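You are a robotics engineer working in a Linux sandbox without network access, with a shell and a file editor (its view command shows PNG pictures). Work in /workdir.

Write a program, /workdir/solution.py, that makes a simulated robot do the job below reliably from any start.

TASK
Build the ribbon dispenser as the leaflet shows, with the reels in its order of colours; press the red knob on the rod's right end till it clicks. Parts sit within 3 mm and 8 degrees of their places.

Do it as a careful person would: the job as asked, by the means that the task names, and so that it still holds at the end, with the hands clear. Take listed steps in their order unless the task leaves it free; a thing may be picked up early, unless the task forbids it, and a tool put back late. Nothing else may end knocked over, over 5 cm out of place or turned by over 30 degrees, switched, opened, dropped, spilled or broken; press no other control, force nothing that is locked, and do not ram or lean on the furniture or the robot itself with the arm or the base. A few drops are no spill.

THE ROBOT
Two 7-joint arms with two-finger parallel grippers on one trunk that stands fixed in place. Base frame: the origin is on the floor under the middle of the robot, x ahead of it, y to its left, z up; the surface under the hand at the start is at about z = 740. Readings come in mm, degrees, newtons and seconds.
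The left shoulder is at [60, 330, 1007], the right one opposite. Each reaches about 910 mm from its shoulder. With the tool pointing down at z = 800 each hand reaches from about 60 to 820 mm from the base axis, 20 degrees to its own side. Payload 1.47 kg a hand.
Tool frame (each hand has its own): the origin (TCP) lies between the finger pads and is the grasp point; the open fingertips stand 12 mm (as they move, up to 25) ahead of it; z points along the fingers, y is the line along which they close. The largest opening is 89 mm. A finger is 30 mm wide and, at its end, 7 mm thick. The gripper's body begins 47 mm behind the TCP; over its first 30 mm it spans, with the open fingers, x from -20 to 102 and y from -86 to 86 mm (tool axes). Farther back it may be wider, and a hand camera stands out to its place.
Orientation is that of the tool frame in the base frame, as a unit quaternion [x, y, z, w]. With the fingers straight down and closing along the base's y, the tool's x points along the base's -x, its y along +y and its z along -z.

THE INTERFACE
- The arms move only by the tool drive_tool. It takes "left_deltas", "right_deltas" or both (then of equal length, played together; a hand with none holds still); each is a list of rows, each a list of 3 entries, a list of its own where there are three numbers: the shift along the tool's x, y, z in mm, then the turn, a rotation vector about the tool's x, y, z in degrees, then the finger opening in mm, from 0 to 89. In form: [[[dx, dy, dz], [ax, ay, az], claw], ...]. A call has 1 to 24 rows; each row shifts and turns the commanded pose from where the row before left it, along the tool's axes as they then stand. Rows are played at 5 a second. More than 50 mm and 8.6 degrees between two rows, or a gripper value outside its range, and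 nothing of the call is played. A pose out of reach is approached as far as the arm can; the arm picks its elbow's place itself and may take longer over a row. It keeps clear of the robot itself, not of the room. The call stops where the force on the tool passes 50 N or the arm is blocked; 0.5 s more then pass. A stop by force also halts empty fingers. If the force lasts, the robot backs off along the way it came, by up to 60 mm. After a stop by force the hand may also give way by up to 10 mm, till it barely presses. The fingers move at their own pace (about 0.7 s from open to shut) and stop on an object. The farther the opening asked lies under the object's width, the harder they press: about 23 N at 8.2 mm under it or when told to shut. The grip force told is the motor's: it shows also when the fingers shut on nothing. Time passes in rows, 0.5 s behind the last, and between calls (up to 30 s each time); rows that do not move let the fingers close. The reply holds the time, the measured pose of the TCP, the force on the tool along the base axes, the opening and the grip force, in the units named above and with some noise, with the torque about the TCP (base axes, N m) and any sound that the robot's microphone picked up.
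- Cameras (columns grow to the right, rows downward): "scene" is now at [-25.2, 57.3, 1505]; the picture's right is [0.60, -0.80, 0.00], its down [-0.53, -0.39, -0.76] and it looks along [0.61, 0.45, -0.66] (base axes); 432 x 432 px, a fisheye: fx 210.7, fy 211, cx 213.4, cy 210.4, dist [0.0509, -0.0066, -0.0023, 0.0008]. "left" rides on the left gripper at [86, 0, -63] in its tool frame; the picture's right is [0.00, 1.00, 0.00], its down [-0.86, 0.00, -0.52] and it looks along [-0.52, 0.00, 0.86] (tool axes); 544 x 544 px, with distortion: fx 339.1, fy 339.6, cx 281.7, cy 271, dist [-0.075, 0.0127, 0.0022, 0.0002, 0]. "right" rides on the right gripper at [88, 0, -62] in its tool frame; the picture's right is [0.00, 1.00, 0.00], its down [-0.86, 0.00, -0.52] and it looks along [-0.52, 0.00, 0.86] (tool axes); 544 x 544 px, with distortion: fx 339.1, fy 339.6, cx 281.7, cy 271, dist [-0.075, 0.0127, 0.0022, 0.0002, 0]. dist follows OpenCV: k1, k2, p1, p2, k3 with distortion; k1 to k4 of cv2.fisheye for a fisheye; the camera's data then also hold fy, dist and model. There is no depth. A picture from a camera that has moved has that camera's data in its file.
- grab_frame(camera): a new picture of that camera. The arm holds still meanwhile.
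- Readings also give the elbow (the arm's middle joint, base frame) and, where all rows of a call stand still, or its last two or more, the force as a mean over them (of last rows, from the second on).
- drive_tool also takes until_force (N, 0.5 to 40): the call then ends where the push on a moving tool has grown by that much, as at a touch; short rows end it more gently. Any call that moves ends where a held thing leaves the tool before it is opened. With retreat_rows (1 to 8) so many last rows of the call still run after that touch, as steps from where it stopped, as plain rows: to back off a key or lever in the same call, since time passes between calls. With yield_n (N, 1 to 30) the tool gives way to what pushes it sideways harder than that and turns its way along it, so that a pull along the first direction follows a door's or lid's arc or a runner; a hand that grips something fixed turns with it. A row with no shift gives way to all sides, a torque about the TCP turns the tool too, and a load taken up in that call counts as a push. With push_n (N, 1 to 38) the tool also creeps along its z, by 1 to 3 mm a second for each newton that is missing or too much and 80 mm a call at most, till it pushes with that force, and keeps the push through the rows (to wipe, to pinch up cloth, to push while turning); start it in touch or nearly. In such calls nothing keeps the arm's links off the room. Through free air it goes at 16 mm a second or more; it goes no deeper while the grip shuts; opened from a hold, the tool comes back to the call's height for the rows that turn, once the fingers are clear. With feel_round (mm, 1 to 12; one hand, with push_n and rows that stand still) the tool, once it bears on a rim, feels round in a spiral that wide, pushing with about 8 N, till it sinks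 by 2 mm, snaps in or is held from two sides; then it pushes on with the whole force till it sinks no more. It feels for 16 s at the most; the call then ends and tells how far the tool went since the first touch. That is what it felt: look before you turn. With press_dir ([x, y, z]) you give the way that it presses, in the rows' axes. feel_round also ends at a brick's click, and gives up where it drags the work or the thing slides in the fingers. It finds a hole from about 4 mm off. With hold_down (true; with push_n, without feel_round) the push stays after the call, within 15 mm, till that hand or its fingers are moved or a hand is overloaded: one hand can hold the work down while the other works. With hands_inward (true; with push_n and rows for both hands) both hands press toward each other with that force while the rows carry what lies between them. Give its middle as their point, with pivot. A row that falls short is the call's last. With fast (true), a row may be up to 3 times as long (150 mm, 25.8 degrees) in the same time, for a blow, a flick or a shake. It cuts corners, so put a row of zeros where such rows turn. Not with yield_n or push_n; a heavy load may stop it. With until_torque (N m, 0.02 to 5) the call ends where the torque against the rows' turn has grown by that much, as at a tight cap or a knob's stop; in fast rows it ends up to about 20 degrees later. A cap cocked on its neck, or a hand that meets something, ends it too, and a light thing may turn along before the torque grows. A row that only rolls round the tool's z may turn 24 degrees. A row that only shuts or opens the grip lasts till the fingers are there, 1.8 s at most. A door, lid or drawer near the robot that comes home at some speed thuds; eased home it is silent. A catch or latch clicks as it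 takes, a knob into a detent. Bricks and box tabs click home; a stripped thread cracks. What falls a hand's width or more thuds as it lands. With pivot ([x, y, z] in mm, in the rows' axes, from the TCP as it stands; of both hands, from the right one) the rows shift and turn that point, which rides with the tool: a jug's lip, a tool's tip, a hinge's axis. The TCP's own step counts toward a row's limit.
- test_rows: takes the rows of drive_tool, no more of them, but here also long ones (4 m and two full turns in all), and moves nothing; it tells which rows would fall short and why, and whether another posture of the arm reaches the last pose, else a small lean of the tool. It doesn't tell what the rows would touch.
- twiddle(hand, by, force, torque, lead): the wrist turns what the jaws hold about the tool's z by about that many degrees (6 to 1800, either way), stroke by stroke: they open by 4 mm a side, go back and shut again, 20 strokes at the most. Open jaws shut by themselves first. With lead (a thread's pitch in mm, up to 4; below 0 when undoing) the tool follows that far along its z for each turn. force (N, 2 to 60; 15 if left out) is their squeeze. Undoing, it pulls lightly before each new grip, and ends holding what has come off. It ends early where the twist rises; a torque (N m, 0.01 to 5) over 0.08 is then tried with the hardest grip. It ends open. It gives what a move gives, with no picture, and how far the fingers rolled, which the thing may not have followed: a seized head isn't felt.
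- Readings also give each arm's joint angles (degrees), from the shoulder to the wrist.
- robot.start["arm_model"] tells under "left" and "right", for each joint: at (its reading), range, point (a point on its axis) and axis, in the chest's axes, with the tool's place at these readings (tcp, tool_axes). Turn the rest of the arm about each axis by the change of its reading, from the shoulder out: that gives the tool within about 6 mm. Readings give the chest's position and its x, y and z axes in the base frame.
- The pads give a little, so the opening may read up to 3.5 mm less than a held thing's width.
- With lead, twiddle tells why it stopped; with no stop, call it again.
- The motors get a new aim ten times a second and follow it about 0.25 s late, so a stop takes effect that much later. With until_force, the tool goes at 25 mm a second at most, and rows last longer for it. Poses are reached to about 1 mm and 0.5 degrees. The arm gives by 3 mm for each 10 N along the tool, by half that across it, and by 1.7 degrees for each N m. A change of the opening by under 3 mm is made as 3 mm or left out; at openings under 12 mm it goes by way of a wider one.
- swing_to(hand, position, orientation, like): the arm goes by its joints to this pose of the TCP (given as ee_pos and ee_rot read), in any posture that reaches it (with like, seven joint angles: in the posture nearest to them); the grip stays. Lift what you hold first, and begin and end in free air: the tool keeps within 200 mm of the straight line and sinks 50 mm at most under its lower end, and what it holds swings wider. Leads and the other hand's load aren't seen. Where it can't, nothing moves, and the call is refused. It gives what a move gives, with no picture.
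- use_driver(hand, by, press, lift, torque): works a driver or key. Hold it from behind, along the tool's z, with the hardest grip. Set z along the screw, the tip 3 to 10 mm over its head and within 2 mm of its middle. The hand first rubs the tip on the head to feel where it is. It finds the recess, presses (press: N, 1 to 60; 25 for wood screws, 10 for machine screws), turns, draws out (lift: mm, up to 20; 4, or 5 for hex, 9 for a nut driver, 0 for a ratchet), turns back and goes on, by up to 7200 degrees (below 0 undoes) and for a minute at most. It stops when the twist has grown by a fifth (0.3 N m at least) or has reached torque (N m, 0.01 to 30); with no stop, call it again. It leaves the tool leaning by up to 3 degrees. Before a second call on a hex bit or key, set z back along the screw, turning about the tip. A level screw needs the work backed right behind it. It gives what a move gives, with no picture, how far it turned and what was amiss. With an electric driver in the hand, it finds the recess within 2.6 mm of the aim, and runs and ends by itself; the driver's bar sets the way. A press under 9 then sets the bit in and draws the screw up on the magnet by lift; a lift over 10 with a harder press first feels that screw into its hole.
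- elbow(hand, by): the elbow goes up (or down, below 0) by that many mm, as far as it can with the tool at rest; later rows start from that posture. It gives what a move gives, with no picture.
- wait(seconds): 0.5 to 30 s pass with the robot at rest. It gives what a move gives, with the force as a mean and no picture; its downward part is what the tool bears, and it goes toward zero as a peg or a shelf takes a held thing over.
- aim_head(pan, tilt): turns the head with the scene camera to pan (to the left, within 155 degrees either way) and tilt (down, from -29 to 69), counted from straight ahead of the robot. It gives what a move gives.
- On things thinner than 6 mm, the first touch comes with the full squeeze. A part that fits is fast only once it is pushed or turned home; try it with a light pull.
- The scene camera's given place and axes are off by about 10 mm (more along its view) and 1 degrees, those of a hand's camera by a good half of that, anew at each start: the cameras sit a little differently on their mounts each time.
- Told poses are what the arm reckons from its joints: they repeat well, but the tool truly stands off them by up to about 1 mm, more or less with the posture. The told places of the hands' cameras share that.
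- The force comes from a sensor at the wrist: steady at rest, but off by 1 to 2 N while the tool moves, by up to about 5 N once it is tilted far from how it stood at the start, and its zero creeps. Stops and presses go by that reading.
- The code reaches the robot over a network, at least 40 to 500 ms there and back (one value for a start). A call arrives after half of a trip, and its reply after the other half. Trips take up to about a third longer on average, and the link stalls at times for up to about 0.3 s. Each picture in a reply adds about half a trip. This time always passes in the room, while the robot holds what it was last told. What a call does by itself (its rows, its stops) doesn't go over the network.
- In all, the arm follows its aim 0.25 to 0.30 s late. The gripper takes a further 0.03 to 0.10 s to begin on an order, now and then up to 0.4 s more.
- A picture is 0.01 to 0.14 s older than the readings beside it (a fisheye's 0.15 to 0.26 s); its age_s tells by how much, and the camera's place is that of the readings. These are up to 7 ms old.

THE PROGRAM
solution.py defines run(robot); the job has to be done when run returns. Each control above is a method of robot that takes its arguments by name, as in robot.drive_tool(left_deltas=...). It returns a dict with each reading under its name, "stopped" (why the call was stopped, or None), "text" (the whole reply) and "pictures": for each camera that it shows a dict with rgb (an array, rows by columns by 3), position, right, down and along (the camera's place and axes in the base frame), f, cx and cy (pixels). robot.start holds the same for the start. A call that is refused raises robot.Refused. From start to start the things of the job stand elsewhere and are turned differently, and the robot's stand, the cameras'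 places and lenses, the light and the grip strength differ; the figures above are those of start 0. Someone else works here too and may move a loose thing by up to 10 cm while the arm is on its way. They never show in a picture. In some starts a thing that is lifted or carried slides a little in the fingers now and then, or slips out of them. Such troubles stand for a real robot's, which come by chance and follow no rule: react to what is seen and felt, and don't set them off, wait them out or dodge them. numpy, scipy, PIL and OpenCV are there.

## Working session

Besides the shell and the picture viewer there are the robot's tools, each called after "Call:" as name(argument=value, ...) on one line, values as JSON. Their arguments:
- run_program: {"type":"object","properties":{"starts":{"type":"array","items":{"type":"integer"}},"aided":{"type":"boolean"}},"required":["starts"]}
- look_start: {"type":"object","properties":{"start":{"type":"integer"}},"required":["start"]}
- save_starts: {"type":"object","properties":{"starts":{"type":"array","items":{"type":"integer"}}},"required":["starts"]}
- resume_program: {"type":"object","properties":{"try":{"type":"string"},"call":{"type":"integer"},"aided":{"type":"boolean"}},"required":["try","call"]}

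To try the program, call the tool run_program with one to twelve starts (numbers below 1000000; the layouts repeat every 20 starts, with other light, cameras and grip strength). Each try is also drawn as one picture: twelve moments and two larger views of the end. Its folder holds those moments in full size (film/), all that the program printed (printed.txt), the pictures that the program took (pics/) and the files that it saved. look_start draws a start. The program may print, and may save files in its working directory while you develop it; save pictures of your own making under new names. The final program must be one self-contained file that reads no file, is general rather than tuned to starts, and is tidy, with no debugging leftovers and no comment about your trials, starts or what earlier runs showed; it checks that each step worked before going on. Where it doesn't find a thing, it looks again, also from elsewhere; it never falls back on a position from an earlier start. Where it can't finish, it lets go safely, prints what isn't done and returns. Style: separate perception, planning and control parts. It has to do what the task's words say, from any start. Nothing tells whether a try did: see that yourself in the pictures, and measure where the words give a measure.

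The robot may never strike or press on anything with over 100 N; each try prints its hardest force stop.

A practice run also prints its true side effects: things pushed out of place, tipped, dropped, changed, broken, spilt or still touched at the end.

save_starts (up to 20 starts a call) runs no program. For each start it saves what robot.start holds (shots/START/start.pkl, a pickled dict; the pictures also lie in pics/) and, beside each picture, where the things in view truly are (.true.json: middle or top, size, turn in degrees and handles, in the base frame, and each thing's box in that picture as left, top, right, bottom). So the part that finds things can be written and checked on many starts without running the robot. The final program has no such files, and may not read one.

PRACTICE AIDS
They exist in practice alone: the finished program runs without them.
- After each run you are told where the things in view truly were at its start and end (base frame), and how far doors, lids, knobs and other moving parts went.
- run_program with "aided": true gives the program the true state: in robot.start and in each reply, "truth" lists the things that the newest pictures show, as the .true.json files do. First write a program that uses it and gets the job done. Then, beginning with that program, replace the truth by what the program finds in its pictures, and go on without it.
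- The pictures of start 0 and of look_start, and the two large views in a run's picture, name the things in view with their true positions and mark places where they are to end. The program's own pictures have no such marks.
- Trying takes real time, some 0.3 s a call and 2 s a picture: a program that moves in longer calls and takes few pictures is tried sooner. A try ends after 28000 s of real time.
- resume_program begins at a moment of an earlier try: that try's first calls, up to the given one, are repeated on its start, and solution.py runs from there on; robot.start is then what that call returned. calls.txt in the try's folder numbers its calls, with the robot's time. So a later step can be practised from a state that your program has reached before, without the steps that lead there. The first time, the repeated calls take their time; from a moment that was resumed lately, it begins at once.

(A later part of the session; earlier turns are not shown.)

Call:
run_program(starts=[20,21,22,23,24,25,26,27,29,30,31,32], aided=true)

```text
start 20: the program ran to its end; ended at 922 s after 510 calls; force stops 0; side effects: none; picture: runs/017_start20/film.png
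truly, at the start (base frame, mm): dispenser board middle [458.0, 187.0, 750.0], turned 71.0 degrees; end cheek middle [352.0, -89.0, 771.0], turned -5.0 degrees; reel divider middle [316.0, -70.0, 771.0], turned -5.0 degrees; reel divider middle [392.0, -77.0, 771.0], turned -5.0 degrees; reel divider middle [429.0, -80.0, 771.0], turned -5.0 degrees; reel divider middle [505.0, -87.0, 771.0], turned -5.0 degrees; end cheek middle [466.0, -98.0, 771.0], turned -5.0 degrees; ribbon reel middle [527.0, 353.0, 778.0], turned -3.0 degrees; ribbon reel middle [365.0, 363.0, 778.0], turned 177.0 degrees; ribbon reel middle [581.0, 350.0, 778.0], turned 176.0 degrees; ribbon reel middle [473.0, 357.0, 778.0], turned 176.0 degrees; ribbon reel middle [419.0, 360.0, 778.0], turned 176.0 degrees; reel rod middle [309.0, 136.0, 764.0], turned -177.0 degrees; guide bar middle [245.0, 130.0, 764.0], turned -177.0 degrees; rod knob middle [277.0, 132.0, 759.0], turned -177.0 degrees; upright holder middle [411.0, -79.0, 747.0], turned -5.0 degrees
truly, at the end (base frame, mm): dispenser board middle [443.0, 167.0, 750.0], turned -90.0 degrees; reel divider middle [454.0, 212.0, 771.0], turned -90.0 degrees; reel divider middle [454.0, 181.0, 771.0], turned 90.0 degrees; reel divider middle [454.0, 151.0, 771.0], turned 91.0 degrees; end cheek middle [439.0, 244.0, 771.0], turned -89.0 degrees; ribbon reel middle [454.0, 227.0, 784.0], turned -180.0 degrees; ribbon reel middle [454.0, 196.0, 784.0], turned -180.0 degrees; ribbon reel middle [454.0, 165.0, 784.0], turned -180.0 degrees; ribbon reel middle [455.0, 134.0, 784.0], turned 1.0 degrees; ribbon reel middle [455.0, 103.0, 784.0], turned -180.0 degrees; reel rod middle [454.0, 169.0, 784.0], turned -180.0 degrees; guide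 bar middle [412.0, 167.0, 767.0], turned 0.0 degrees; thimble middle [292.0, -440.0, 751.0], turned 90.0 degrees; baby t-shirt middle [480.0, -465.0, 763.0], its own corners (two of the hem, then the upper outer ends) [[536.0, -513.0, 775.0], [384.0, -515.0, 742.0], [466.0, -369.0, 741.0], [555.0, -496.0, 767.0]], the middle of its top edge [546.0, -510.0, 742.0], 25% lying open; teal mailer right inner wall middle [347.0, 488.0, 741.0], turned to -0.0 degrees (shut 90.0, open 0.0); bobbin middle [302.0, -320.0, 759.0], turned 90.0 degrees
truly, parts that move: teal mailer right lid wing turns from 90 (shut) to 0 (open) degrees: 0 at the start, 0 to 0 on the way, 0 at the end; teal mailer right inner wall turns from 90 (shut) to 0 (open) degrees: -0 at the start, -0 to -0 on the way, -0 at the end
[510 922] end real 1383 cpu 95

start 21: the program ran to its end; ended at 713 s after 453 calls; force stops 0; side effects: none; picture: runs/017_start21/film.png
truly, at the start (base frame, mm): dispenser board middle [543.0, 64.0, 750.0], turned -71.0 degrees; end cheek middle [414.0, -155.0, 771.0], turned 6.0 degrees; reel divider middle [375.0, -144.0, 771.0], turned 6.0 degrees; reel divider middle [450.0, -136.0, 771.0], turned 6.0 degrees; reel divider middle [488.0, -131.0, 771.0], turned 6.0 degrees; reel divider middle [563.0, -123.0, 771.0], turned 6.0 degrees; end cheek middle [527.0, -142.0, 771.0], turned 6.0 degrees; ribbon reel middle [571.0, 263.0, 778.0], turned -10.0 degrees; ribbon reel middle [412.0, 292.0, 778.0], turned 170.0 degrees; ribbon reel middle [625.0, 254.0, 778.0], turned 170.0 degrees; ribbon reel middle [518.0, 273.0, 778.0], turned 170.0 degrees; ribbon reel middle [465.0, 282.0, 778.0], turned 170.0 degrees; reel rod middle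 [417.0, 101.0, 764.0], turned -166.0 degrees; guide bar middle [356.0, 83.0, 764.0], turned -166.0 degrees; rod knob middle [387.0, 90.0, 759.0], turned -166.0 degrees; sewing tray middle [482.0, -260.0, 754.0], turned 0.0 degrees
truly, at the end (base frame, mm): dispenser board middle [543.0, 64.0, 750.0], turned -71.0 degrees; end cheek middle [565.0, -10.0, 771.0], turned -71.0 degrees; reel divider middle [539.0, 112.0, 771.0], turned -71.0 degrees; reel divider middle [549.0, 83.0, 771.0], turned -71.0 degrees; reel divider middle [559.0, 53.0, 771.0], turned -71.0 degrees; reel divider middle [569.0, 24.0, 771.0], turned -71.0 degrees; ribbon reel middle [534.0, 125.0, 784.0], turned -161.0 degrees; ribbon reel middle [544.0, 97.0, 784.0], turned -161.0 degrees; ribbon reel middle [554.0, 68.0, 784.0], turned -167.0 degrees; ribbon reel middle [564.0, 38.0, 784.0], turned 19.0 degrees; ribbon reel middle [574.0, 8.0, 784.0], turned -161.0 degrees; reel rod middle [553.0, 70.0, 784.0], turned -161.0 degrees; guide bar middle [514.0, 53.0, 767.0], turned 19.0 degrees; rod knob middle [583.0, -18.0, 784.0], turned 12.0 degrees; bobbin middle [352.0, -370.0, 759.0], turned 90.0 degrees; teal mailer right inner wall middle [397.0, 438.0, 741.0], turned to -0.0 degrees (shut 90.0, open 0.0)
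truly, parts that move: teal mailer right inner wall turns from 90 (shut) to 0 (open) degrees: -0 at the start, -0 to -0 on the way, -0 at the end
[453 713] end real 1055 cpu 96

start 22: the program ran to its end; ended at 814 s after 488 calls; force stops 0; side effects: none; picture: runs/017_start22/film.png
truly, at the start (base frame, mm): dispenser board middle [480.0, -6.0, 750.0], turned 52.0 degrees; end cheek middle [293.0, -220.0, 771.0], turned -9.0 degrees; reel divider middle [257.0, -200.0, 771.0], turned -9.0 degrees; reel divider middle [332.0, -211.0, 771.0], turned -9.0 degrees; reel divider middle [370.0, -217.0, 771.0], turned -9.0 degrees; reel divider middle [445.0, -228.0, 771.0], turned -9.0 degrees; end cheek middle [405.0, -237.0, 771.0], turned -9.0 degrees; ribbon reel middle [520.0, 202.0, 778.0], turned -10.0 degrees; ribbon reel middle [360.0, 229.0, 778.0], turned 170.0 degrees; ribbon reel middle [573.0, 193.0, 778.0], turned 170.0 degrees; ribbon reel middle [467.0, 211.0, 778.0], turned 170.0 degrees; ribbon reel middle [414.0, 220.0, 778.0], turned 170.0 degrees; reel rod middle [320.0, 5.0, 764.0], turned -170.0 degrees; guide bar middle [257.0, -9.0, 764.0], turned -170.0 degrees; reel holder middle [467.0, 211.0, 747.0], turned -10.0 degrees; sewing tray middle [432.0, -360.0, 754.0], turned 0.0 degrees
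truly, at the end (base frame, mm): dispenser board middle [480.0, -7.0, 750.0], turned -90.0 degrees; end cheek middle [476.0, -85.0, 771.0], turned -90.0 degrees; reel divider middle [491.0, 40.0, 771.0], turned 90.0 degrees; reel divider middle [491.0, 8.0, 771.0], turned 90.0 degrees; reel divider middle [491.0, -22.0, 771.0], turned 90.0 degrees; end cheek middle [476.0, 70.0, 771.0], turned -90.0 degrees; ribbon reel middle [491.0, 54.0, 784.0], turned -180.0 degrees; ribbon reel middle [491.0, 24.0, 784.0], turned -180.0 degrees; ribbon reel middle [491.0, -6.0, 784.0], turned 17.0 degrees; ribbon reel middle [491.0, -40.0, 784.0], turned 0.0 degrees; ribbon reel middle [491.0, -70.0, 784.0], turned -180.0 degrees; reel rod middle [490.0, -4.0, 784.0], turned -180.0 degrees; guide bar middle [449.0, -7.0, 767.0], turned 0.0 degrees; rod knob middle [491.0, -98.0, 784.0], turned 179.0 degrees; bobbin middle [302.0, -470.0, 759.0], turned 90.0 degrees; teal mailer right outer wall middle [347.0, 399.0, 741.0], turned to -0.0 degrees (shut 90.0, open 0.0)
truly, parts that move: teal mailer lid turns from 90 (shut) to 0 (open) degrees: -0 at the start, -0 to -0 on the way, -0 at the end; teal mailer right inner wall turns from 90 (shut) to 0 (open) degrees: -0 at the start, -0 to -0 on the way, -0 at the end; teal mailer right lid wing turns from 90 (shut) to 0 (open) degrees: 0 at the start, 0 to 0 on the way, 0 at the end; teal mailer right outer wall turns from 90 (shut) to 0 (open) degrees: -0 at the start, -0 to -0 on the way, -0 at the end
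[488 814] end real 1145 cpu 91

start 23: the program ran to its end; ended at 748 s after 486 calls; force stops 0; side effects: none; picture: runs/017_start23/film.png
truly, at the start (base frame, mm): dispenser board middle [534.0, 140.0, 750.0], turned -179.0 degrees; end cheek middle [406.0, -115.0, 771.0], turned -19.0 degrees; reel divider middle [375.0, -88.0, 771.0], turned -19.0 degrees; reel divider middle [447.0, -113.0, 771.0], turned -19.0 degrees; reel divider middle [483.0, -125.0, 771.0], turned -19.0 degrees; reel divider middle [555.0, -149.0, 771.0], turned -19.0 degrees; end cheek middle [514.0, -151.0, 771.0], turned -19.0 degrees; ribbon reel middle [541.0, 306.0, 778.0], turned 17.0 degrees; ribbon reel middle [386.0, 258.0, 778.0], turned -163.0 degrees; ribbon reel middle [593.0, 322.0, 778.0], turned -163.0 degrees; ribbon reel middle [490.0, 290.0, 778.0], turned -163.0 degrees; ribbon reel middle [438.0, 274.0, 778.0], turned -163.0 degrees; reel rod middle [388.0, 86.0, 764.0], turned 168.0 degrees; guide bar middle [325.0, 97.0, 764.0], turned 168.0 degrees; rod knob middle [356.0, 90.0, 759.0], turned 168.0 degrees; upright holder middle [465.0, -119.0, 747.0], turned -19.0 degrees
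truly, at the end (base frame, mm): dispenser board middle [503.0, 120.0, 750.0], turned -89.0 degrees; end cheek middle [500.0, 42.0, 771.0], turned -89.0 degrees; reel divider middle [514.0, 166.0, 771.0], turned 91.0 degrees; reel divider middle [514.0, 136.0, 771.0], turned -89.0 degrees; reel divider middle [515.0, 105.0, 771.0], turned 91.0 degrees; end cheek middle [498.0, 198.0, 771.0], turned -89.0 degrees; ribbon reel middle [513.0, 180.0, 784.0], turned -179.0 degrees; ribbon reel middle [514.0, 151.0, 784.0], turned 1.0 degrees; ribbon reel middle [514.0, 120.0, 784.0], turned 0.0 degrees; ribbon reel middle [515.0, 89.0, 784.0], turned -179.0 degrees; ribbon reel middle [515.0, 58.0, 784.0], turned -179.0 degrees; reel rod middle [514.0, 123.0, 784.0], turned -179.0 degrees; guide bar middle [472.0, 119.0, 767.0], turned 0.0 degrees; rod knob middle [515.0, 29.0, 783.0], turned 175.0 degrees; bobbin middle [352.0, -370.0, 759.0], turned 90.0 degrees; thimble middle [342.0, -490.0, 751.0], turned 90.0 degrees
truly, parts that move: teal mailer right inner wall turns from 90 (shut) to 0 (open) degrees: -0 at the start, -0 to -0 on the way, -0 at the end; teal mailer right back ear turns from 90 (shut) to 0 (open) degrees: 0 at the start, 0 to 0 on the way, 0 at the end
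[486 748] end real 1029 cpu 87

start 24: the program ran to its end; ended at 886 s after 490 calls; force stops 0; side effects: none; picture: runs/017_start24/film.png
truly, at the start (base frame, mm): dispenser board middle [490.0, 156.0, 750.0], turned -28.0 degrees; end cheek middle [316.0, -102.0, 771.0], turned 3.0 degrees; reel divider middle [277.0, -90.0, 771.0], turned 3.0 degrees; reel divider middle [353.0, -85.0, 771.0], turned 3.0 degrees; reel divider middle [391.0, -83.0, 771.0], turned 3.0 degrees; reel divider middle [466.0, -79.0, 771.0], turned 3.0 degrees; end cheek middle [429.0, -96.0, 771.0], turned 3.0 degrees; ribbon reel middle [479.0, 335.0, 778.0], turned -17.0 degrees; ribbon reel middle [325.0, 384.0, 778.0], turned 163.0 degrees; ribbon reel middle [531.0, 319.0, 778.0], turned 162.0 degrees; ribbon reel middle [428.0, 351.0, 778.0], turned 163.0 degrees; ribbon reel middle [376.0, 368.0, 778.0], turned 163.0 degrees; reel rod middle [311.0, 121.0, 764.0], turned -170.0 degrees; guide bar middle [248.0, 107.0, 764.0], turned -170.0 degrees; rod knob middle [280.0, 113.0, 759.0], turned -170.0 degrees; reel holder middle [428.0, 351.0, 747.0], turned -17.0 degrees
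truly, at the end (base frame, mm): dispenser board middle [476.0, 137.0, 750.0], turned -91.0 degrees; reel divider middle [487.0, 183.0, 771.0], turned -91.0 degrees; reel divider middle [487.0, 152.0, 771.0], turned -90.0 degrees; reel divider middle [487.0, 121.0, 771.0], turned -90.0 degrees; reel divider middle [487.0, 91.0, 771.0], turned -90.0 degrees; end cheek middle [473.0, 215.0, 771.0], turned -91.0 degrees; ribbon reel middle [487.0, 199.0, 784.0], turned 179.0 degrees; ribbon reel middle [487.0, 168.0, 784.0], turned 0.0 degrees; ribbon reel middle [487.0, 136.0, 784.0], turned 5.0 degrees; ribbon reel middle [486.0, 105.0, 784.0], turned 0.0 degrees; ribbon reel middle [486.0, 73.0, 784.0], turned 179.0 degrees; reel rod middle [487.0, 139.0, 784.0], turned 179.0 degrees; guide bar middle [444.0, 136.0, 767.0], turned -1.0 degrees; thimble middle [292.0, -440.0, 751.0], turned 90.0 degrees; baby t-shirt middle [480.0, -464.0, 763.0], its own corners (two of the hem, then the upper outer ends) [[536.0, -513.0, 775.0], [384.0, -515.0, 742.0], [466.0, -369.0, 741.0], [555.0, -496.0, 767.0]], the middle of its top edge [547.0, -510.0, 742.0], 25% lying open; teal mailer right inner wall middle [347.0, 488.0, 741.0], turned to -0.0 degrees (shut 90.0, open 0.0)
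truly, parts that move: teal mailer right inner wall turns from 90 (shut) to 0 (open) degrees: -0 at the start, -0 to -0 on the way, -0 at the end; teal mailer right lid wing turns from 90 (shut) to 0 (open) degrees: 0 at the start, 0 to 0 on the way, 0 at the end
[490 886] end real 1276 cpu 85

start 25: the program ran to its end; ended at 780 s after 476 calls; force stops 0; side effects: none; picture: runs/017_start25/film.png
truly, at the start (base frame, mm): dispenser board middle [496.0, 69.0, 750.0], turned 84.0 degrees; end cheek middle [400.0, -172.0, 771.0], turned -6.0 degrees; reel divider middle [364.0, -153.0, 771.0], turned -6.0 degrees; reel divider middle [440.0, -161.0, 771.0], turned -6.0 degrees; reel divider middle [478.0, -166.0, 771.0], turned -6.0 degrees; reel divider middle [553.0, -174.0, 771.0], turned -6.0 degrees; end cheek middle [514.0, -185.0, 771.0], turned -6.0 degrees; ribbon reel middle [508.0, 214.0, 778.0], turned -4.0 degrees; ribbon reel middle [347.0, 226.0, 778.0], turned 176.0 degrees; ribbon reel middle [562.0, 210.0, 778.0], turned 176.0 degrees; ribbon reel middle [455.0, 218.0, 778.0], turned 176.0 degrees; ribbon reel middle [401.0, 222.0, 778.0], turned 176.0 degrees; reel rod middle [381.0, 17.0, 764.0], turned -170.0 degrees; guide bar middle [319.0, 2.0, 764.0], turned -170.0 degrees; rod knob middle [350.0, 8.0, 759.0], turned -169.0 degrees; upright holder middle [459.0, -164.0, 747.0], turned -6.0 degrees
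truly, at the end (base frame, mm): dispenser board middle [497.0, 69.0, 750.0], turned -90.0 degrees; end cheek middle [494.0, -9.0, 771.0], turned -89.0 degrees; reel divider middle [508.0, 115.0, 771.0], turned 90.0 degrees; reel divider middle [509.0, 85.0, 771.0], turned 90.0 degrees; end cheek middle [493.0, 146.0, 771.0], turned -89.0 degrees; ribbon reel middle [508.0, 129.0, 784.0], turned -180.0 degrees; ribbon reel middle [508.0, 99.0, 784.0], turned 180.0 degrees; ribbon reel middle [508.0, 68.0, 784.0], turned 180.0 degrees; ribbon reel middle [509.0, 37.0, 784.0], turned 180.0 degrees; ribbon reel middle [509.0, 6.0, 784.0], turned -180.0 degrees; reel rod middle [509.0, 71.0, 783.0], turned -180.0 degrees; guide bar middle [466.0, 69.0, 767.0], turned 0.0 degrees; rod knob middle [509.0, -23.0, 783.0], turned 180.0 degrees; bobbin middle [352.0, -420.0, 759.0], turned 90.0 degrees; teal mailer right outer wall middle [397.0, 449.0, 741.0], turned to -0.0 degrees (shut 90.0, open 0.0); teal mailer right inner wall middle [397.0, 388.0, 741.0], turned to -0.0 degrees (shut 90.0, open 0.0)
truly, parts that move: teal mailer right inner wall turns from 90 (shut) to 0 (open) degrees: -0 at the start, -0 to -0 on the way, -0 at the end; teal mailer right back ear turns from 90 (shut) to 0 (open) degrees: 0 at the start, 0 to 0 on the way, 0 at the end; teal mailer right outer wall turns from 90 (shut) to 0 (open) degrees: -0 at the start, -0 to -0 on the way, -0 at the end
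[476 780] end real 1210 cpu 96

start 26: the program ran to its end; ended at 749 s after 489 calls; force stops 0; side effects: none; picture: runs/017_start26/film.png
truly, at the start (base frame, mm): dispenser board middle [645.0, 24.0, 750.0], turned -74.0 degrees; end cheek middle [475.0, -171.0, 771.0], turned -15.0 degrees; reel divider middle [442.0, -147.0, 771.0], turned -15.0 degrees; reel divider middle [515.0, -166.0, 771.0], turned -15.0 degrees; reel divider middle [552.0, -176.0, 771.0], turned -15.0 degrees; reel divider middle [625.0, -196.0, 771.0], turned -15.0 degrees; end cheek middle [585.0, -201.0, 771.0], turned -15.0 degrees; ribbon reel middle [616.0, 226.0, 778.0], turned 0.0 degrees; ribbon reel middle [454.0, 227.0, 778.0], turned 180.0 degrees; ribbon reel middle [670.0, 226.0, 778.0], turned 180.0 degrees; ribbon reel middle [562.0, 226.0, 778.0], turned 180.0 degrees; ribbon reel middle [508.0, 227.0, 778.0], turned 180.0 degrees; reel rod middle [526.0, 56.0, 764.0], turned -172.0 degrees; guide bar middle [463.0, 44.0, 764.0], turned -172.0 degrees; rod knob middle [495.0, 48.0, 759.0], turned -172.0 degrees; reel holder middle [562.0, 226.0, 747.0], turned 0.0 degrees
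truly, at the end (base frame, mm): dispenser board middle [616.0, 23.0, 750.0], turned -90.0 degrees; end cheek middle [612.0, -55.0, 771.0], turned -89.0 degrees; reel divider middle [627.0, 69.0, 771.0], turned 90.0 degrees; end cheek middle [612.0, 100.0, 771.0], turned -89.0 degrees; ribbon reel middle [627.0, 84.0, 784.0], turned -180.0 degrees; ribbon reel middle [627.0, 53.0, 784.0], turned 0.0 degrees; ribbon reel middle [627.0, 21.0, 784.0], turned 153.0 degrees; ribbon reel middle [627.0, -8.0, 784.0], turned 0.0 degrees; ribbon reel middle [627.0, -39.0, 784.0], turned -180.0 degrees; reel rod middle [627.0, 25.0, 784.0], turned -180.0 degrees; guide bar middle [585.0, 22.0, 767.0], turned 0.0 degrees; rod knob middle [627.0, -69.0, 784.0], turned 180.0 degrees; bobbin middle [452.0, -420.0, 759.0], turned 90.0 degrees; teal mailer right front ear middle [424.0, 460.0, 741.0], turned to -0.0 degrees (shut 90.0, open 0.0); thimble middle [442.0, -540.0, 751.0], turned 90.0 degrees; teal mailer right wall top middle [497.0, 418.0, 741.0], turned to -0.0 degrees (shut 90.0, open 0.0)
truly, parts that move: teal mailer right front ear turns from 90 (shut) to 0 (open) degrees: -0 at the start, -0 to -0 on the way, -0 at the end; teal mailer right wall top turns from 90 (shut) to 0 (open) degrees: -0 at the start, -0 to -0 on the way, -0 at the end
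[489 749] end real 1092 cpu 85

start 27: the program ran to its end; ended at 773 s after 466 calls; force stops 0; side effects: none; picture: runs/017_start27/film.png
truly, at the start (base frame, mm): dispenser board middle [470.0, -11.0, 750.0], turned 60.0 degrees; end cheek middle [320.0, -192.0, 771.0], turned -6.0 degrees; reel divider middle [284.0, -173.0, 771.0], turned -6.0 degrees; reel divider middle [360.0, -180.0, 771.0], turned -6.0 degrees; reel divider middle [398.0, -184.0, 771.0], turned -6.0 degrees; reel divider middle [473.0, -192.0, 771.0], turned -6.0 degrees; end cheek middle [434.0, -203.0, 771.0], turned -6.0 degrees; ribbon reel middle [431.0, 149.0, 778.0], turned -4.0 degrees; ribbon reel middle [269.0, 161.0, 778.0], turned 176.0 degrees; ribbon reel middle [485.0, 145.0, 778.0], turned 176.0 degrees; ribbon reel middle [377.0, 153.0, 778.0], turned 176.0 degrees; ribbon reel middle [323.0, 157.0, 778.0], turned 176.0 degrees; reel rod middle [332.0, 0.0, 764.0], turned -178.0 degrees; guide bar middle [268.0, -5.0, 764.0], turned -178.0 degrees; rod knob middle [300.0, -4.0, 759.0], turned -178.0 degrees; reel holder middle [377.0, 153.0, 747.0], turned -4.0 degrees
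truly, at the end (base frame, mm): dispenser board middle [470.0, -12.0, 750.0], turned -90.0 degrees; end cheek middle [466.0, -91.0, 771.0], turned -90.0 degrees; reel divider middle [481.0, 33.0, 771.0], turned 90.0 degrees; reel divider middle [481.0, 3.0, 771.0], turned 90.0 degrees; reel divider middle [481.0, -28.0, 771.0], turned 90.0 degrees; reel divider middle [481.0, -59.0, 771.0], turned 90.0 degrees; end cheek middle [466.0, 65.0, 771.0], turned -90.0 degrees; ribbon reel middle [481.0, 48.0, 784.0], turned 180.0 degrees; ribbon reel middle [481.0, 18.0, 784.0], turned 0.0 degrees; ribbon reel middle [481.0, -13.0, 784.0], turned 0.0 degrees; ribbon reel middle [481.0, -44.0, 784.0], turned 180.0 degrees; ribbon reel middle [481.0, -75.0, 784.0], turned 180.0 degrees; reel rod middle [481.0, -10.0, 784.0], turned -180.0 degrees; guide bar middle [269.0, -5.0, 764.0], turned -178.0 degrees; rod knob middle [301.0, -4.0, 759.0], turned -178.0 degrees; teal mailer right outer wall middle [347.0, 399.0, 741.0], turned to -0.0 degrees (shut 90.0, open 0.0)
truly, parts that move: teal mailer lid turns from 90 (shut) to 0 (open) degrees: -0 at the start, -0 to -0 on the way, -0 at the end; teal mailer right inner wall turns from 90 (shut) to 0 (open) degrees: -0 at the start, -0 to -0 on the way, -0 at the end; teal mailer right back ear turns from 90 (shut) to 0 (open) degrees: 0 at the start, 0 to 0 on the way, 0 at the end; teal mailer right lid wing turns from 90 (shut) to 0 (open) degrees: 0 at the start, 0 to 0 on the way, 0 at the end; teal mailer right outer wall turns from 90 (shut) to 0 (open) degrees: -0 at the start, -0 to -0 on the way, -0 at the end
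Not done: the knob can't be gripped
[466 772] end real 1084 cpu 101

start 29: the program ran to its end; ended at 547 s after 342 calls; force stops 0; side effects: none; picture: runs/017_start29/film.png
truly, at the start (base frame, mm): dispenser board middle [479.0, 35.0, 750.0], turned 161.0 degrees; end cheek middle [414.0, -195.0, 771.0], turned -5.0 degrees; reel divider middle [377.0, -177.0, 771.0], turned -5.0 degrees; reel divider middle [453.0, -184.0, 771.0], turned -5.0 degrees; reel divider middle [491.0, -187.0, 771.0], turned -5.0 degrees; reel divider middle [567.0, -194.0, 771.0], turned -5.0 degrees; end cheek middle [527.0, -205.0, 771.0], turned -5.0 degrees; ribbon reel middle [455.0, 178.0, 778.0], turned -14.0 degrees; ribbon reel middle [297.0, 217.0, 778.0], turned 166.0 degrees; ribbon reel middle [507.0, 164.0, 778.0], turned 166.0 degrees; ribbon reel middle [402.0, 191.0, 778.0], turned 166.0 degrees; ribbon reel middle [350.0, 204.0, 778.0], turned 166.0 degrees; reel rod middle [328.0, -25.0, 764.0], turned -168.0 degrees; guide bar middle [266.0, -41.0, 764.0], turned -168.0 degrees; rod knob middle [297.0, -34.0, 759.0], turned -168.0 degrees; reel holder middle [402.0, 191.0, 747.0], turned -14.0 degrees
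truly, at the end (base frame, mm): dispenser board middle [475.0, 27.0, 750.0], turned -98.0 degrees; end cheek middle [460.0, -49.0, 771.0], turned -98.0 degrees; reel divider middle [492.0, 72.0, 771.0], turned 82.0 degrees; reel divider middle [488.0, 41.0, 771.0], turned -98.0 degrees; reel divider middle [484.0, 10.0, 771.0], turned 82.0 degrees; reel divider middle [480.0, -21.0, 771.0], turned 82.0 degrees; end cheek middle [482.0, 104.0, 771.0], turned -98.0 degrees; ribbon reel middle [495.0, 87.0, 784.0], turned 172.0 degrees; ribbon reel middle [490.0, 56.0, 784.0], turned 0.0 degrees; ribbon reel middle [506.0, 165.0, 778.0], turned -104.0 degrees; ribbon reel middle [402.0, 191.0, 778.0], turned 76.0 degrees; ribbon reel middle [350.0, 204.0, 778.0], turned 76.0 degrees; reel rod middle [328.0, -25.0, 764.0], turned -168.0 degrees; guide bar middle [266.0, -41.0, 764.0], turned -168.0 degrees; reel holder middle [402.0, 191.0, 747.0], turned -14.0 degrees; teal mailer right outer wall middle [347.0, 399.0, 741.0], turned to -0.0 degrees (shut 90.0, open 0.0)
truly, parts that move: teal mailer right inner wall turns from 90 (shut) to 0 (open) degrees: -0 at the start, -0 to -0 on the way, -0 at the end; teal mailer right back ear turns from 90 (shut) to 0 (open) degrees: 0 at the start, 0 to 0 on the way, 0 at the end; teal mailer right outer wall turns from 90 (shut) to 0 (open) degrees: -0 at the start, -0 to -0 on the way, -0 at the end
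Not done: the reel fell
[342 547] end real 713 cpu 69

start 30: the program ran to its end; ended at 910 s after 470 calls; force stops 0; side effects: none; picture: runs/017_start30/film.png
truly, at the start (base frame, mm): dispenser board middle [652.0, 121.0, 750.0], turned -95.0 degrees; end cheek middle [577.0, -79.0, 771.0], turned -14.0 degrees; reel divider middle [544.0, -55.0, 771.0], turned -14.0 degrees; reel divider middle [618.0, -74.0, 771.0], turned -14.0 degrees; reel divider middle [655.0, -83.0, 771.0], turned -14.0 degrees; reel divider middle [728.0, -101.0, 771.0], turned -14.0 degrees; end cheek middle [688.0, -107.0, 771.0], turned -14.0 degrees; ribbon reel middle [607.0, 354.0, 778.0], turned 3.0 degrees; ribbon reel middle [445.0, 345.0, 778.0], turned -177.0 degrees; ribbon reel middle [661.0, 357.0, 778.0], turned -177.0 degrees; ribbon reel middle [553.0, 351.0, 778.0], turned -177.0 degrees; ribbon reel middle [499.0, 348.0, 778.0], turned -177.0 degrees; reel rod middle [481.0, 157.0, 764.0], turned -180.0 degrees; guide bar middle [417.0, 154.0, 764.0], turned -180.0 degrees; rod knob middle [449.0, 154.0, 759.0], turned -180.0 degrees; bobbin middle [452.0, -320.0, 759.0], turned 90.0 degrees
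truly, at the end (base frame, mm): dispenser board middle [591.0, 101.0, 750.0], turned -66.0 degrees; end cheek middle [620.0, 29.0, 771.0], turned -66.0 degrees; reel divider middle [596.0, 120.0, 771.0], turned 114.0 degrees; reel divider middle [608.0, 91.0, 771.0], turned -66.0 degrees; reel divider middle [620.0, 63.0, 771.0], turned -66.0 degrees; ribbon reel middle [577.0, 161.0, 784.0], turned -156.0 degrees; ribbon reel middle [589.0, 134.0, 784.0], turned 24.0 degrees; ribbon reel middle [602.0, 105.0, 784.0], turned 24.0 degrees; ribbon reel middle [614.0, 76.0, 784.0], turned -156.0 degrees; ribbon reel middle [627.0, 48.0, 784.0], turned -156.0 degrees; reel rod middle [601.0, 108.0, 783.0], turned -156.0 degrees; guide bar middle [564.0, 87.0, 767.0], turned 24.0 degrees; rod knob middle [639.0, 22.0, 783.0], turned 25.0 degrees; thimble middle [442.0, -440.0, 751.0], turned 90.0 degrees; bobbin middle [452.0, -320.0, 759.0], turned 90.0 degrees; teal mailer right inner wall middle [497.0, 488.0, 741.0], turned to -0.0 degrees (shut 90.0, open 0.0)
truly, parts that move: teal mailer right inner wall turns from 90 (shut) to 0 (open) degrees: -0 at the start, -0 to -0 on the way, -0 at the end
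[470 910] end real 1435 cpu 187

start 31: the program ran to its end; ended at 736 s after 480 calls; force stops 0; side effects: none; picture: runs/017_start31/film.png
truly, at the start (base frame, mm): dispenser board middle [588.0, -108.0, 750.0], turned 28.0 degrees; end cheek middle [482.0, -301.0, 771.0], turned 7.0 degrees; reel divider middle [442.0, -291.0, 771.0], turned 7.0 degrees; reel divider middle [518.0, -282.0, 771.0], turned 7.0 degrees; reel divider middle [555.0, -277.0, 771.0], turned 7.0 degrees; reel divider middle [631.0, -267.0, 771.0], turned 7.0 degrees; end cheek middle [595.0, -287.0, 771.0], turned 7.0 degrees; ribbon reel middle [595.0, 146.0, 778.0], turned -7.0 degrees; ribbon reel middle [435.0, 166.0, 778.0], turned 173.0 degrees; ribbon reel middle [649.0, 139.0, 778.0], turned 173.0 degrees; ribbon reel middle [542.0, 152.0, 778.0], turned 173.0 degrees; ribbon reel middle [488.0, 159.0, 778.0], turned 173.0 degrees; reel rod middle [443.0, -49.0, 764.0], turned -175.0 degrees; guide bar middle [380.0, -57.0, 764.0], turned -175.0 degrees; rod knob middle [411.0, -54.0, 759.0], turned -175.0 degrees; upright holder middle [536.0, -279.0, 747.0], turned 7.0 degrees
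truly, at the end (base frame, mm): dispenser board middle [543.0, -68.0, 750.0], turned -90.0 degrees; end cheek middle [539.0, -145.0, 771.0], turned -90.0 degrees; reel divider middle [554.0, -22.0, 771.0], turned -90.0 degrees; reel divider middle [554.0, -52.0, 771.0], turned -90.0 degrees; reel divider middle [554.0, -83.0, 771.0], turned -90.0 degrees; end cheek middle [538.0, 10.0, 771.0], turned -89.0 degrees; ribbon reel middle [553.0, -7.0, 784.0], turned -180.0 degrees; ribbon reel middle [553.0, -38.0, 784.0], turned 2.0 degrees; ribbon reel middle [554.0, -69.0, 784.0], turned 6.0 degrees; ribbon reel middle [554.0, -99.0, 784.0], turned -180.0 degrees; ribbon reel middle [554.0, -130.0, 784.0], turned 0.0 degrees; reel rod middle [553.0, -65.0, 784.0], turned -180.0 degrees; guide bar middle [511.0, -68.0, 767.0], turned 0.0 degrees; rod knob middle [554.0, -159.0, 783.0], turned 179.0 degrees; teal mailer front wall middle [373.0, 455.0, 741.0], turned to 0.0 degrees (shut 90.0, open 0.0); bobbin middle [402.0, -520.0, 759.0], turned 90.0 degrees
truly, parts that move: teal mailer right wall top turns from 90 (shut) to 0 (open) degrees: -0 at the start, -0 to -0 on the way, -0 at the end; teal mailer front wall turns from 90 (shut) to 0 (open) degrees: 0 at the start, 0 to 0 on the way, 0 at the end
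[480 736] end real 1118 cpu 99

start 32: the program ran to its end; ended at 704 s after 452 calls; force stops 0; side effects: none; picture: runs/017_start32/film.png
truly, at the start (base frame, mm): dispenser board middle [543.0, 75.0, 750.0], turned -79.0 degrees; end cheek middle [452.0, -154.0, 771.0], turned 22.0 degrees; reel divider middle [411.0, -155.0, 771.0], turned 22.0 degrees; reel divider middle [482.0, -126.0, 771.0], turned 22.0 degrees; reel divider middle [517.0, -112.0, 771.0], turned 22.0 degrees; reel divider middle [588.0, -84.0, 771.0], turned 22.0 degrees; end cheek middle [558.0, -112.0, 771.0], turned 22.0 degrees; ribbon reel middle [529.0, 277.0, 778.0], turned -5.0 degrees; ribbon reel middle [368.0, 291.0, 778.0], turned 175.0 degrees; ribbon reel middle [583.0, 272.0, 778.0], turned 175.0 degrees; ribbon reel middle [475.0, 282.0, 778.0], turned 175.0 degrees; ribbon reel middle [422.0, 286.0, 778.0], turned 175.0 degrees; reel rod middle [420.0, 105.0, 764.0], turned 175.0 degrees; guide bar middle [356.0, 108.0, 764.0], turned 175.0 degrees; rod knob middle [388.0, 105.0, 759.0], turned 175.0 degrees; rod holder middle [387.0, 105.0, 752.0], turned -95.0 degrees
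truly, at the end (base frame, mm): dispenser board middle [544.0, 75.0, 750.0], turned -79.0 degrees; end cheek middle [555.0, -1.0, 771.0], turned -79.0 degrees; reel divider middle [547.0, 123.0, 771.0], turned -79.0 degrees; reel divider middle [553.0, 93.0, 771.0], turned -79.0 degrees; reel divider middle [558.0, 62.0, 771.0], turned -79.0 degrees; end cheek middle [526.0, 151.0, 771.0], turned -79.0 degrees; ribbon reel middle [544.0, 137.0, 784.0], turned -169.0 degrees; ribbon reel middle [550.0, 107.0, 784.0], turned 11.0 degrees; ribbon reel middle [555.0, 77.0, 784.0], turned 12.0 degrees; ribbon reel middle [561.0, 47.0, 784.0], turned -169.0 degrees; ribbon reel middle [567.0, 17.0, 784.0], turned -169.0 degrees; reel rod middle [555.0, 80.0, 783.0], turned -169.0 degrees; guide bar middle [514.0, 70.0, 767.0], turned 11.0 degrees; rod knob middle [572.0, -13.0, 783.0], turned -171.0 degrees; bobbin middle [402.0, -370.0, 759.0], turned 90.0 degrees; thimble middle [392.0, -490.0, 751.0], turned 90.0 degrees
truly, parts that move: teal mailer right inner wall turns from 90 (shut) to 0 (open) degrees: -0 at the start, -0 to -0 on the way, -0 at the end
[452 704] end real 1063 cpu 91
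```

```bash
cd /workdir; for s in 20 21 22 23 24 25 26 27 29 30 31 32; do echo "--- $s"; grep -E "SLIP|== search|== recover|cannot|short|False|elbow" runs/017_start$s/log.txt | grep -v bore | sed 's/ slack.*//; s/  */ /g; s/\[ /[/g' | cut -c1-130 | head -14; done
```

```text
--- 20
[3 4] elbow left [148. 427. 1274.] [115. 354. 1299.] [96. -8. -79. 98. -1. 95. -150.] [-0.3 -0.4 -0.1]
[22 24] elbow left [87. 206. 1276.] [66. 283. 1301.] [130. 14. -139. 126. 22. 77. -137.] [-0.1 -0.3 0.1]
[64 111] route right short inf
[66 115] elbow left [-7. 227. 1278.] [-14. 243. 1282.] [140. 32. -159. 142. 11. 69. 102.] [-0.2 -0.2 -0.3]
[72 128] elbow left [-14. 239. 1281.] [-13. 293. 1293.] [166. 25. -159. 155. 55. 47. 78.] [-0. -0.2 0. ]
[95 165] route right short inf
[97 169] elbow left [7. 200. 1270.] [-16. 246. 1283.] [141. 32. -161. 142. 11. 68. 110.] [0.1 -0.2 -0.2]
[100 182] elbow right [244. -150. 1156.] [210. -132. 1171.] [50. 47. 14. 69. -24. 61. -110.] [-0.3 0. 0.1]
[160 279] elbow left [5. 211. 1274.] [-15. 276. 1290.] [153. 28. -164. 149. 36. 60. 79.] [-0.2 -0. -0.3]
[207 356] elbow left [-15. 233. 1278.] [-23. 278. 1288.] [157. 29. -163. 150. 38. 58. 82.] [0.1 0.1 -0.1]
[253 432] route left short inf
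[255 437] elbow right [-53. -393. 1275.] [-49. -366. 1281.] [9. -32. -21. 142. -12. 69. 60.] [-0.4 0.3 0.1]
[272 478] elbow left [-35. 226. 1269.] [-40. 259. 1278.] [154. 33. -158. 169. 25. 35. -29.] [-0.2 -0. -0.3]
[285 499] route left short inf
--- 21
[6 5] elbow right [196. -388. 1265.] [154. -333. 1289.] [-31. 12. 63. 90. -2. 96. -145.] [-0.2 -0. 0.1]
[13 11] elbow right [236. -325. 1247.] [208. -287. 1261.] [8. 22. 26. 82. -9. 80. -146.] [-0.2 -0.2 0.1]
[44 63] route right short 0.3858353593560979
[46 75] elbow left [-50. 377. 1279.] [-47. 358. 1283.] [6. -31. -19. 142. -10. 68. -102.] [0.2 -0.1 0.3]
[74 119] route right short inf
[175 257] elbow right [236. -341. 1247.] [220. -305. 1257.] [2. 23. 23. 105. -10. 55. -69.] [-0.1 -0. -0. ]
[212 310] route left short inf
[240 365] route left short inf
[242 370] elbow right [-51. -377. 1279.] [-47. -358. 1283.] [6. -31. -19. 142. -10. 68. -111.] [0.6 0.9 0. ]
[378 585] route right short inf
[436 685] route left short inf
[438 689] elbow right [-56. -408. 1270.] [-49. -359. 1283.] [6. -32. -19. 142. -11. 68. 130.] [0.8 0.4 0.4]
--- 22
[6 7] elbow right [208. -398. 1256.] [153. -330. 1290.] [150. -11. -119. 90. -2. 96. -146.] [-0.1 -0.2 0.1]
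[13 12] elbow right [242. -332. 1243.] [229. -317. 1251.] [170. -28. -130. 81. -20. 82. -139.] [0.1 -0.1 0.1]
[26 26] elbow right [225. -325. 1255.] [208. -309. 1264.] [172. -23. -125. 98. -4. 74. -109.] [-0.2 0.4 0.7]
[49 82] elbow left [156. 163. 1234.] [177. 189. 1242.] [56. 28. -19. 110. 13. 44. 120.] [0.2 -0.2 0.4]
[58 94] elbow right [-127. -170. 1175.] [-97. -283. 1256.] [174. 41. -144. 164. 28. 55. -75.] [-0. 0.1 0. ]
[69 111] route right short inf
[71 116] elbow left [-54. 427. 1264.] [-46. 354. 1284.] [4. -31. -18. 142. -10. 68. 129.] [0.2 -0.5 0.1]
[73 122] elbow right [78. -112. 1209.] [130. -224. 1276.] [74. 17. -47. 120. 16. 49. 18.] [-0.2 0.4 0.2]
[97 157] route right short inf
[100 167] elbow right [147. -150. 1228.] [167. -173. 1236.] [62. 30. -22. 96. 14. 56. 34.] [-0.7 0.4 0.5]
[141 226] elbow right [18. -430. 1284.] [12. -418. 1287.] [48. -28. -26. 159. -16. 48. 136.] [0.1 0. -0. ]
[235 369] route left short inf
[237 374] elbow right [-55. -457. 1251.] [-50. -372. 1280.] [11. -32. -23. 142. -13. 69. 44.] [0.2 0.6 -0.1]
[266 431] route left short inf
--- 23
[35 53] follow [35] board False [533.7 140.1 740.2] yaw -179.0 moved [0. 0. 0.] agree 0.04
[36 55] == search board real 82 cpu 22
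[56 91] elbow left [158. 186. 1248.] [177. 227. 1261.] [50. 22. -26. 121. 15. 40. 104.] [-0.6 0.4 0.1]
[74 114] route right short inf
[76 118] elbow left [-55. 423. 1265.] [-48. 361. 1283.] [7. -32. -20. 142. -11. 68. 125.] [0.8 -0.7 -0.1]
[102 154] route right short inf
[131 200] elbow right [287. -192. 1142.] [244. -159. 1166.] [40. 48. 13. 65. -10. 68. -128.] [-0.3 0.5 0.2]
[239 347] route left short inf
[241 352] elbow right [-54. -413. 1269.] [-49. -366. 1282.] [9. -32. -21. 142. -12. 69. 52.] [0.3 0.2 0. ]
[255 378] route left short inf
[257 385] elbow right [-54. -406. 1272.] [-49. -368. 1281.] [9. -32. -22. 142. -12. 69. -109.] [0.1 1.1 0.2]
[364 549] route left short inf
[455 695] route left short inf
[470 720] elbow left [16. 210. 1276.] [21. 216. 1279.] [-46. -23. 82. 158. -14. -3. 146.] [-0.1 -0.2 -0.1]
--- 24
[64 116] route right short inf
[92 168] route right short inf
[94 172] elbow left [-3. 221. 1277.] [-15. 246. 1283.] [-39. -32. 20. 142. 11. 68. 110.] [0.3 -0.2 0.2]
[225 388] route left short inf
[254 450] route left short inf
[256 455] elbow right [-52. -376. 1279.] [-49. -358. 1282.] [6. -32. -19. 142. -11. 68. -110.] [-0.1 0.2 -0. ]
[349 625] route left short inf
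[352 636] elbow left [-81. 287. 1266.] [-67. 320. 1276.] [5. -34. 24. 168. 19. 46. 112.] [-0. 0.2 -0.2]
[444 796] route left short inf
[473 852] elbow left [-11. 217. 1273.] [-6. 229. 1279.] [-32. -25. 75. 165. 8. -5. 127.] [-0.1 0.2 -0.1]
[479 864] elbow right [18. -101. 1192.] [86. -239. 1289.] [-74. -13. 109. 122. 44. 49. 94.] [0.2 -0.2 -0.1]
[490 886] elbow right [-53. -479. 1239.] [-48. -357. 1283.] [-174. 31. 162. 142. -10. 68. 129.] [0.2 0.3 -0.2]
--- 25
[63 104] route right short inf
[65 109] elbow left [-53. 450. 1255.] [-46. 363. 1283.] [8. -31. -20. 142. -11. 69. 130.] [0.7 -0.3 0.1]
[90 147] route right short inf
[225 347] route left short inf
[227 352] elbow right [-52. -373. 1279.] [-50. -358. 1282.] [6. -32. -19. 142. -10. 69. 48.] [-0.3 0.5 0.2]
[241 379] route left short inf
[243 385] elbow right [-54. -399. 1273.] [-50. -363. 1282.] [8. -32. -20. 142. -11. 69. -109.] [-0.2 0.4 -0. ]
[284 459] elbow left [133. 164. 1243.] [163. 212. 1260.] [58. 22. -27. 109. 2. 56. 121.] [-0.1 0.2 0.2]
[349 561] route left short inf
[442 714] route left short inf
[444 719] elbow right [-4. -222. 1277.] [-15. -247. 1283.] [-39. -32. 20. 142. 11. 69. -130.] [0.2 0.3 0.3]
[459 750] elbow left [45. 226. 1285.] [45. 226. 1285.] [-52. -18. 89. 149. -45. 5. 176.] [0.1 0. -0.2]
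[465 761] elbow right [55. -146. 1241.] [91. -252. 1292.] [-74. -12. 99. 124. 44. 54. 84.] [-0.1 0.1 0. ]
[476 780] elbow right [24. -174. 1258.] [-11. -238. 1281.] [-42. -32. 22. 142. 12. 69. 108.] [0.1 0.3 -0. ]
--- 26
[3 3] elbow left [147. 424. 1276.] [119. 365. 1297.] [100. -10. -81. 98. -3. 96. -148.] [0.3 -0. -0.1]
[10 8] elbow left [157. 382. 1283.] [146. 349. 1291.] [136. -10. -119. 96. -8. 80. -147.] [0.2 0.2 -0.3]
[14 12] elbow right [161. -178. 1242.] [178. -228. 1261.] [50. 22. -28. 81. 11. 80. -159.] [0.1 0.3 0.1]
[37 61] elbow left [335. 307. 1117.] [335. 307. 1118.] [175. -63. -119. 65. -52. 78. 155.] [0.2 0.4 0. ]
[50 77] elbow left [338. 329. 1112.] [330. 314. 1132.] [174. -59. -127. 78. -48. 67. 143.] [0.2 0.1 -0.5]
[56 84] elbow left [316. 314. 1158.] [312. 309. 1164.] [175. -52. -126. 74. -41. 74. 139.] [0.2 -0. -0.2]
[69 102] route right short inf
[71 107] elbow left [-48. 504. 1223.] [-48. 359. 1283.] [6. -31. -19. 142. -11. 68. 129.] [0.5 -0.2 0.2]
[99 147] route right short inf
[116 175] elbow right [87. -198. 1272.] [115. -246. 1287.] [81. 12. -52. 124. 1. 57. 134.] [0.4 0.7 0.9]
[144 213] elbow right [152. -200. 1259.] [164. -229. 1267.] [56. 20. -34. 111. 2. 59. 128.] [0.4 -0.4 0. ]
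[234 342] route left short inf
[236 347] elbow right [-52. -376. 1279.] [-49. -359. 1282.] [6. -32. -19. 142. -11. 68. 39.] [-0.2 0. 0.1]
[250 372] route left short inf
--- 27
[12 10] elbow right [160. -178. 1242.] [176. -226. 1261.] [52. 22. -31. 82. 12. 80. -159.] [-0.2 -0.1 0. ]
[48 84] elbow left [147. 157. 1233.] [169. 183. 1242.] [60. 28. -22. 111. 15. 43. 119.] [-0. -0.3 0.2]
[66 109] route right short inf
[68 114] elbow left [-55. 440. 1258.] [-48. 358. 1283.] [6. -31. -19. 142. -10. 69. 130.] [-0.1 -1.1 0.4]
[93 152] route right short inf
[237 361] route left short inf
[239 365] elbow right [-50. -378. 1279.] [-48. -361. 1283.] [7. -31. -20. 142. -11. 68. 43.] [0.1 0.6 0.1]
[253 392] route left short inf
[255 398] elbow right [-56. -417. 1267.] [-49. -359. 1282.] [6. -32. -19. 142. -11. 68. -110.] [-0.3 -0.2 -0. ]
[274 433] elbow right [-24. -351. 1292.] [1. -360. 1297.] [46. -21. 24. 141. -28. 50. -93.] [0.3 0.1 -0.6]
[411 644] route right short inf
[413 649] elbow left [-54. 407. 1271.] [-48. 358. 1283.] [6. -32. -19. 142. -11. 68. 130.] [-0.1 -0. 0. ]
[420 663] follow [420] rod holder False [303.2 -4.3 740. ] yaw -88.4 moved [0. 0. 0.] agree 0.10
[421 665] == search rod holder real 938 cpu 92
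--- 29
[6 6] elbow right [206. -397. 1257.] [150. -326. 1291.] [154. -10. -124. 90. -0. 96. -147.] [-0.2 0.3 0.3]
[13 11] elbow right [242. -331. 1243.] [229. -315. 1252.] [172. -27. -131. 81. -20. 82. -140.] [0.2 0.1 0.1]
[26 24] elbow right [222. -324. 1257.] [212. -314. 1262.] [169. -24. -122. 99. -6. 73. -108.] [-0.4 0.2 -0.5]
[46 77] SLIPPED left [485. 18. 876.] stopped in row 13 (left hand): the held thing left the tool; the commanded pose is now the me
[46 77] == recover board real 160 cpu 28
[47 78] == search board real 161 cpu 28
[49 82] elbow right [20. -179. 1260.] [-19. -256. 1284.] [145. 31. -164. 142. 9. 68. -128.] [0.5 0.2 0.1]
[76 135] elbow right [41. -244. 1291.] [55. -283. 1301.] [153. 12. -130. 142. 12. 46. -72.] [-0.3 -0.1 -0.1]
[86 149] route right short inf
[88 153] elbow left [-54. 463. 1248.] [-49. 364. 1282.] [8. -32. -20. 142. -12. 69. 128.] [0.3 -1. 0.6]
[90 159] elbow right [211. -338. 1264.] [207. -333. 1266.] [161. -23. -124. 118. -24. 52. 59.] [0.1 -0.2 -0.1]
[105 180] elbow right [226. -460. 1218.] [176. -331. 1281.] [166. -14. -148. 119. -9. 51. -62.] [0.5 0.2 0.4]
[115 194] route right short inf
[119 203] elbow right [338. -300. 1109.] [337. -300. 1112.] [175. -68. -94. 83. -68. 89. 84.] [0. 0. 0.2]
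--- 30
[12 13] elbow right [161. -176. 1241.] [180. -233. 1262.] [47. 22. -24. 82. 9. 80. -158.] [-0.1 0.1 -0.1]
[50 90] route right short inf
[52 95] elbow left [-55. 435. 1261.] [-49. 364. 1282.] [8. -32. -21. 142. -11. 68. -33.] [0.1 -0.2 -0.3]
[66 121] elbow right [203. -146. 1192.] [225. -182. 1206.] [46. 38. -17. 86. 12. 46. 2.] [-0.1 -0.1 0.5]
[91 166] route right short inf
[108 199] elbow right [177. -144. 1207.] [205. -190. 1226.] [49. 33. -19. 89. 2. 68. 135.] [0. 0.3 -0.1]
[235 420] route right short 9.708142304044202
[235 420] route right short 12.476456523644288
[235 420] route right short 8.336375045495288
[235 420] route right short 9.708142304044202
[235 420] route right short inf
[235 420] route right short 12.476456523644288
[235 420] route right short 8.336375045495288
[235 420] route right short 9.708142304044202
--- 31
[12 10] elbow right [158. -171. 1239.] [177. -230. 1261.] [50. 22. -28. 82. 11. 80. -158.] [0.4 -0.1 0.2]
[45 73] elbow right [169. -134. 1202.] [207. -204. 1234.] [46. 31. -20. 107. 14. 45. 108.] [0.1 0.1 -0.3]
[92 148] route right short inf
[94 153] elbow left [-54. 393. 1275.] [-50. 366. 1281.] [9. -32. -21. 142. -12. 68. 131.] [0.4 -0.2 -0.1]
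[237 348] route left short inf
[265 403] route left short inf
[267 408] elbow right [-53. -408. 1271.] [-47. -359. 1283.] [6. -31. -19. 142. -10. 68. -111.] [0.1 0.1 -0.3]
[465 713] elbow left [76. 151. 1244.] [85. 158. 1249.] [95. 28. -48. 123. -24. 17. 165.] [0. -0.1 0.2]
[479 733] elbow left [-5. 223. 1277.] [-17. 250. 1283.] [142. 31. -162. 142. 10. 68. 110.] [0.3 -0.4 0.1]
--- 32
[43 61] route right short inf
[45 65] elbow left [-51. 378. 1279.] [-48. 360. 1283.] [7. -31. -20. 142. -11. 68. -102.] [0.3 -0.2 -0. ]
[47 71] elbow right [189. -159. 1213.] [215. -199. 1225.] [43. 33. -13. 90. 8. 58. 18.] [-0. 0.3 -0. ]
[72 110] route right short inf
[208 304] route left short inf
[210 308] elbow right [-50. -373. 1280.] [-50. -366. 1281.] [9. -32. -21. 142. -12. 69. 36.] [-0.5 -0.2 -0.1]
[237 364] route left short inf
[239 369] elbow right [-54. -403. 1272.] [-49. -364. 1282.] [8. -32. -21. 142. -11. 69. -109.] [-0.2 0.4 0.2]
[438 682] elbow left [24. 147. 1239.] [56. 182. 1265.] [-68. -26. 106. 140. -21. 11. 165.] [-0. 0.2 0. ]
```

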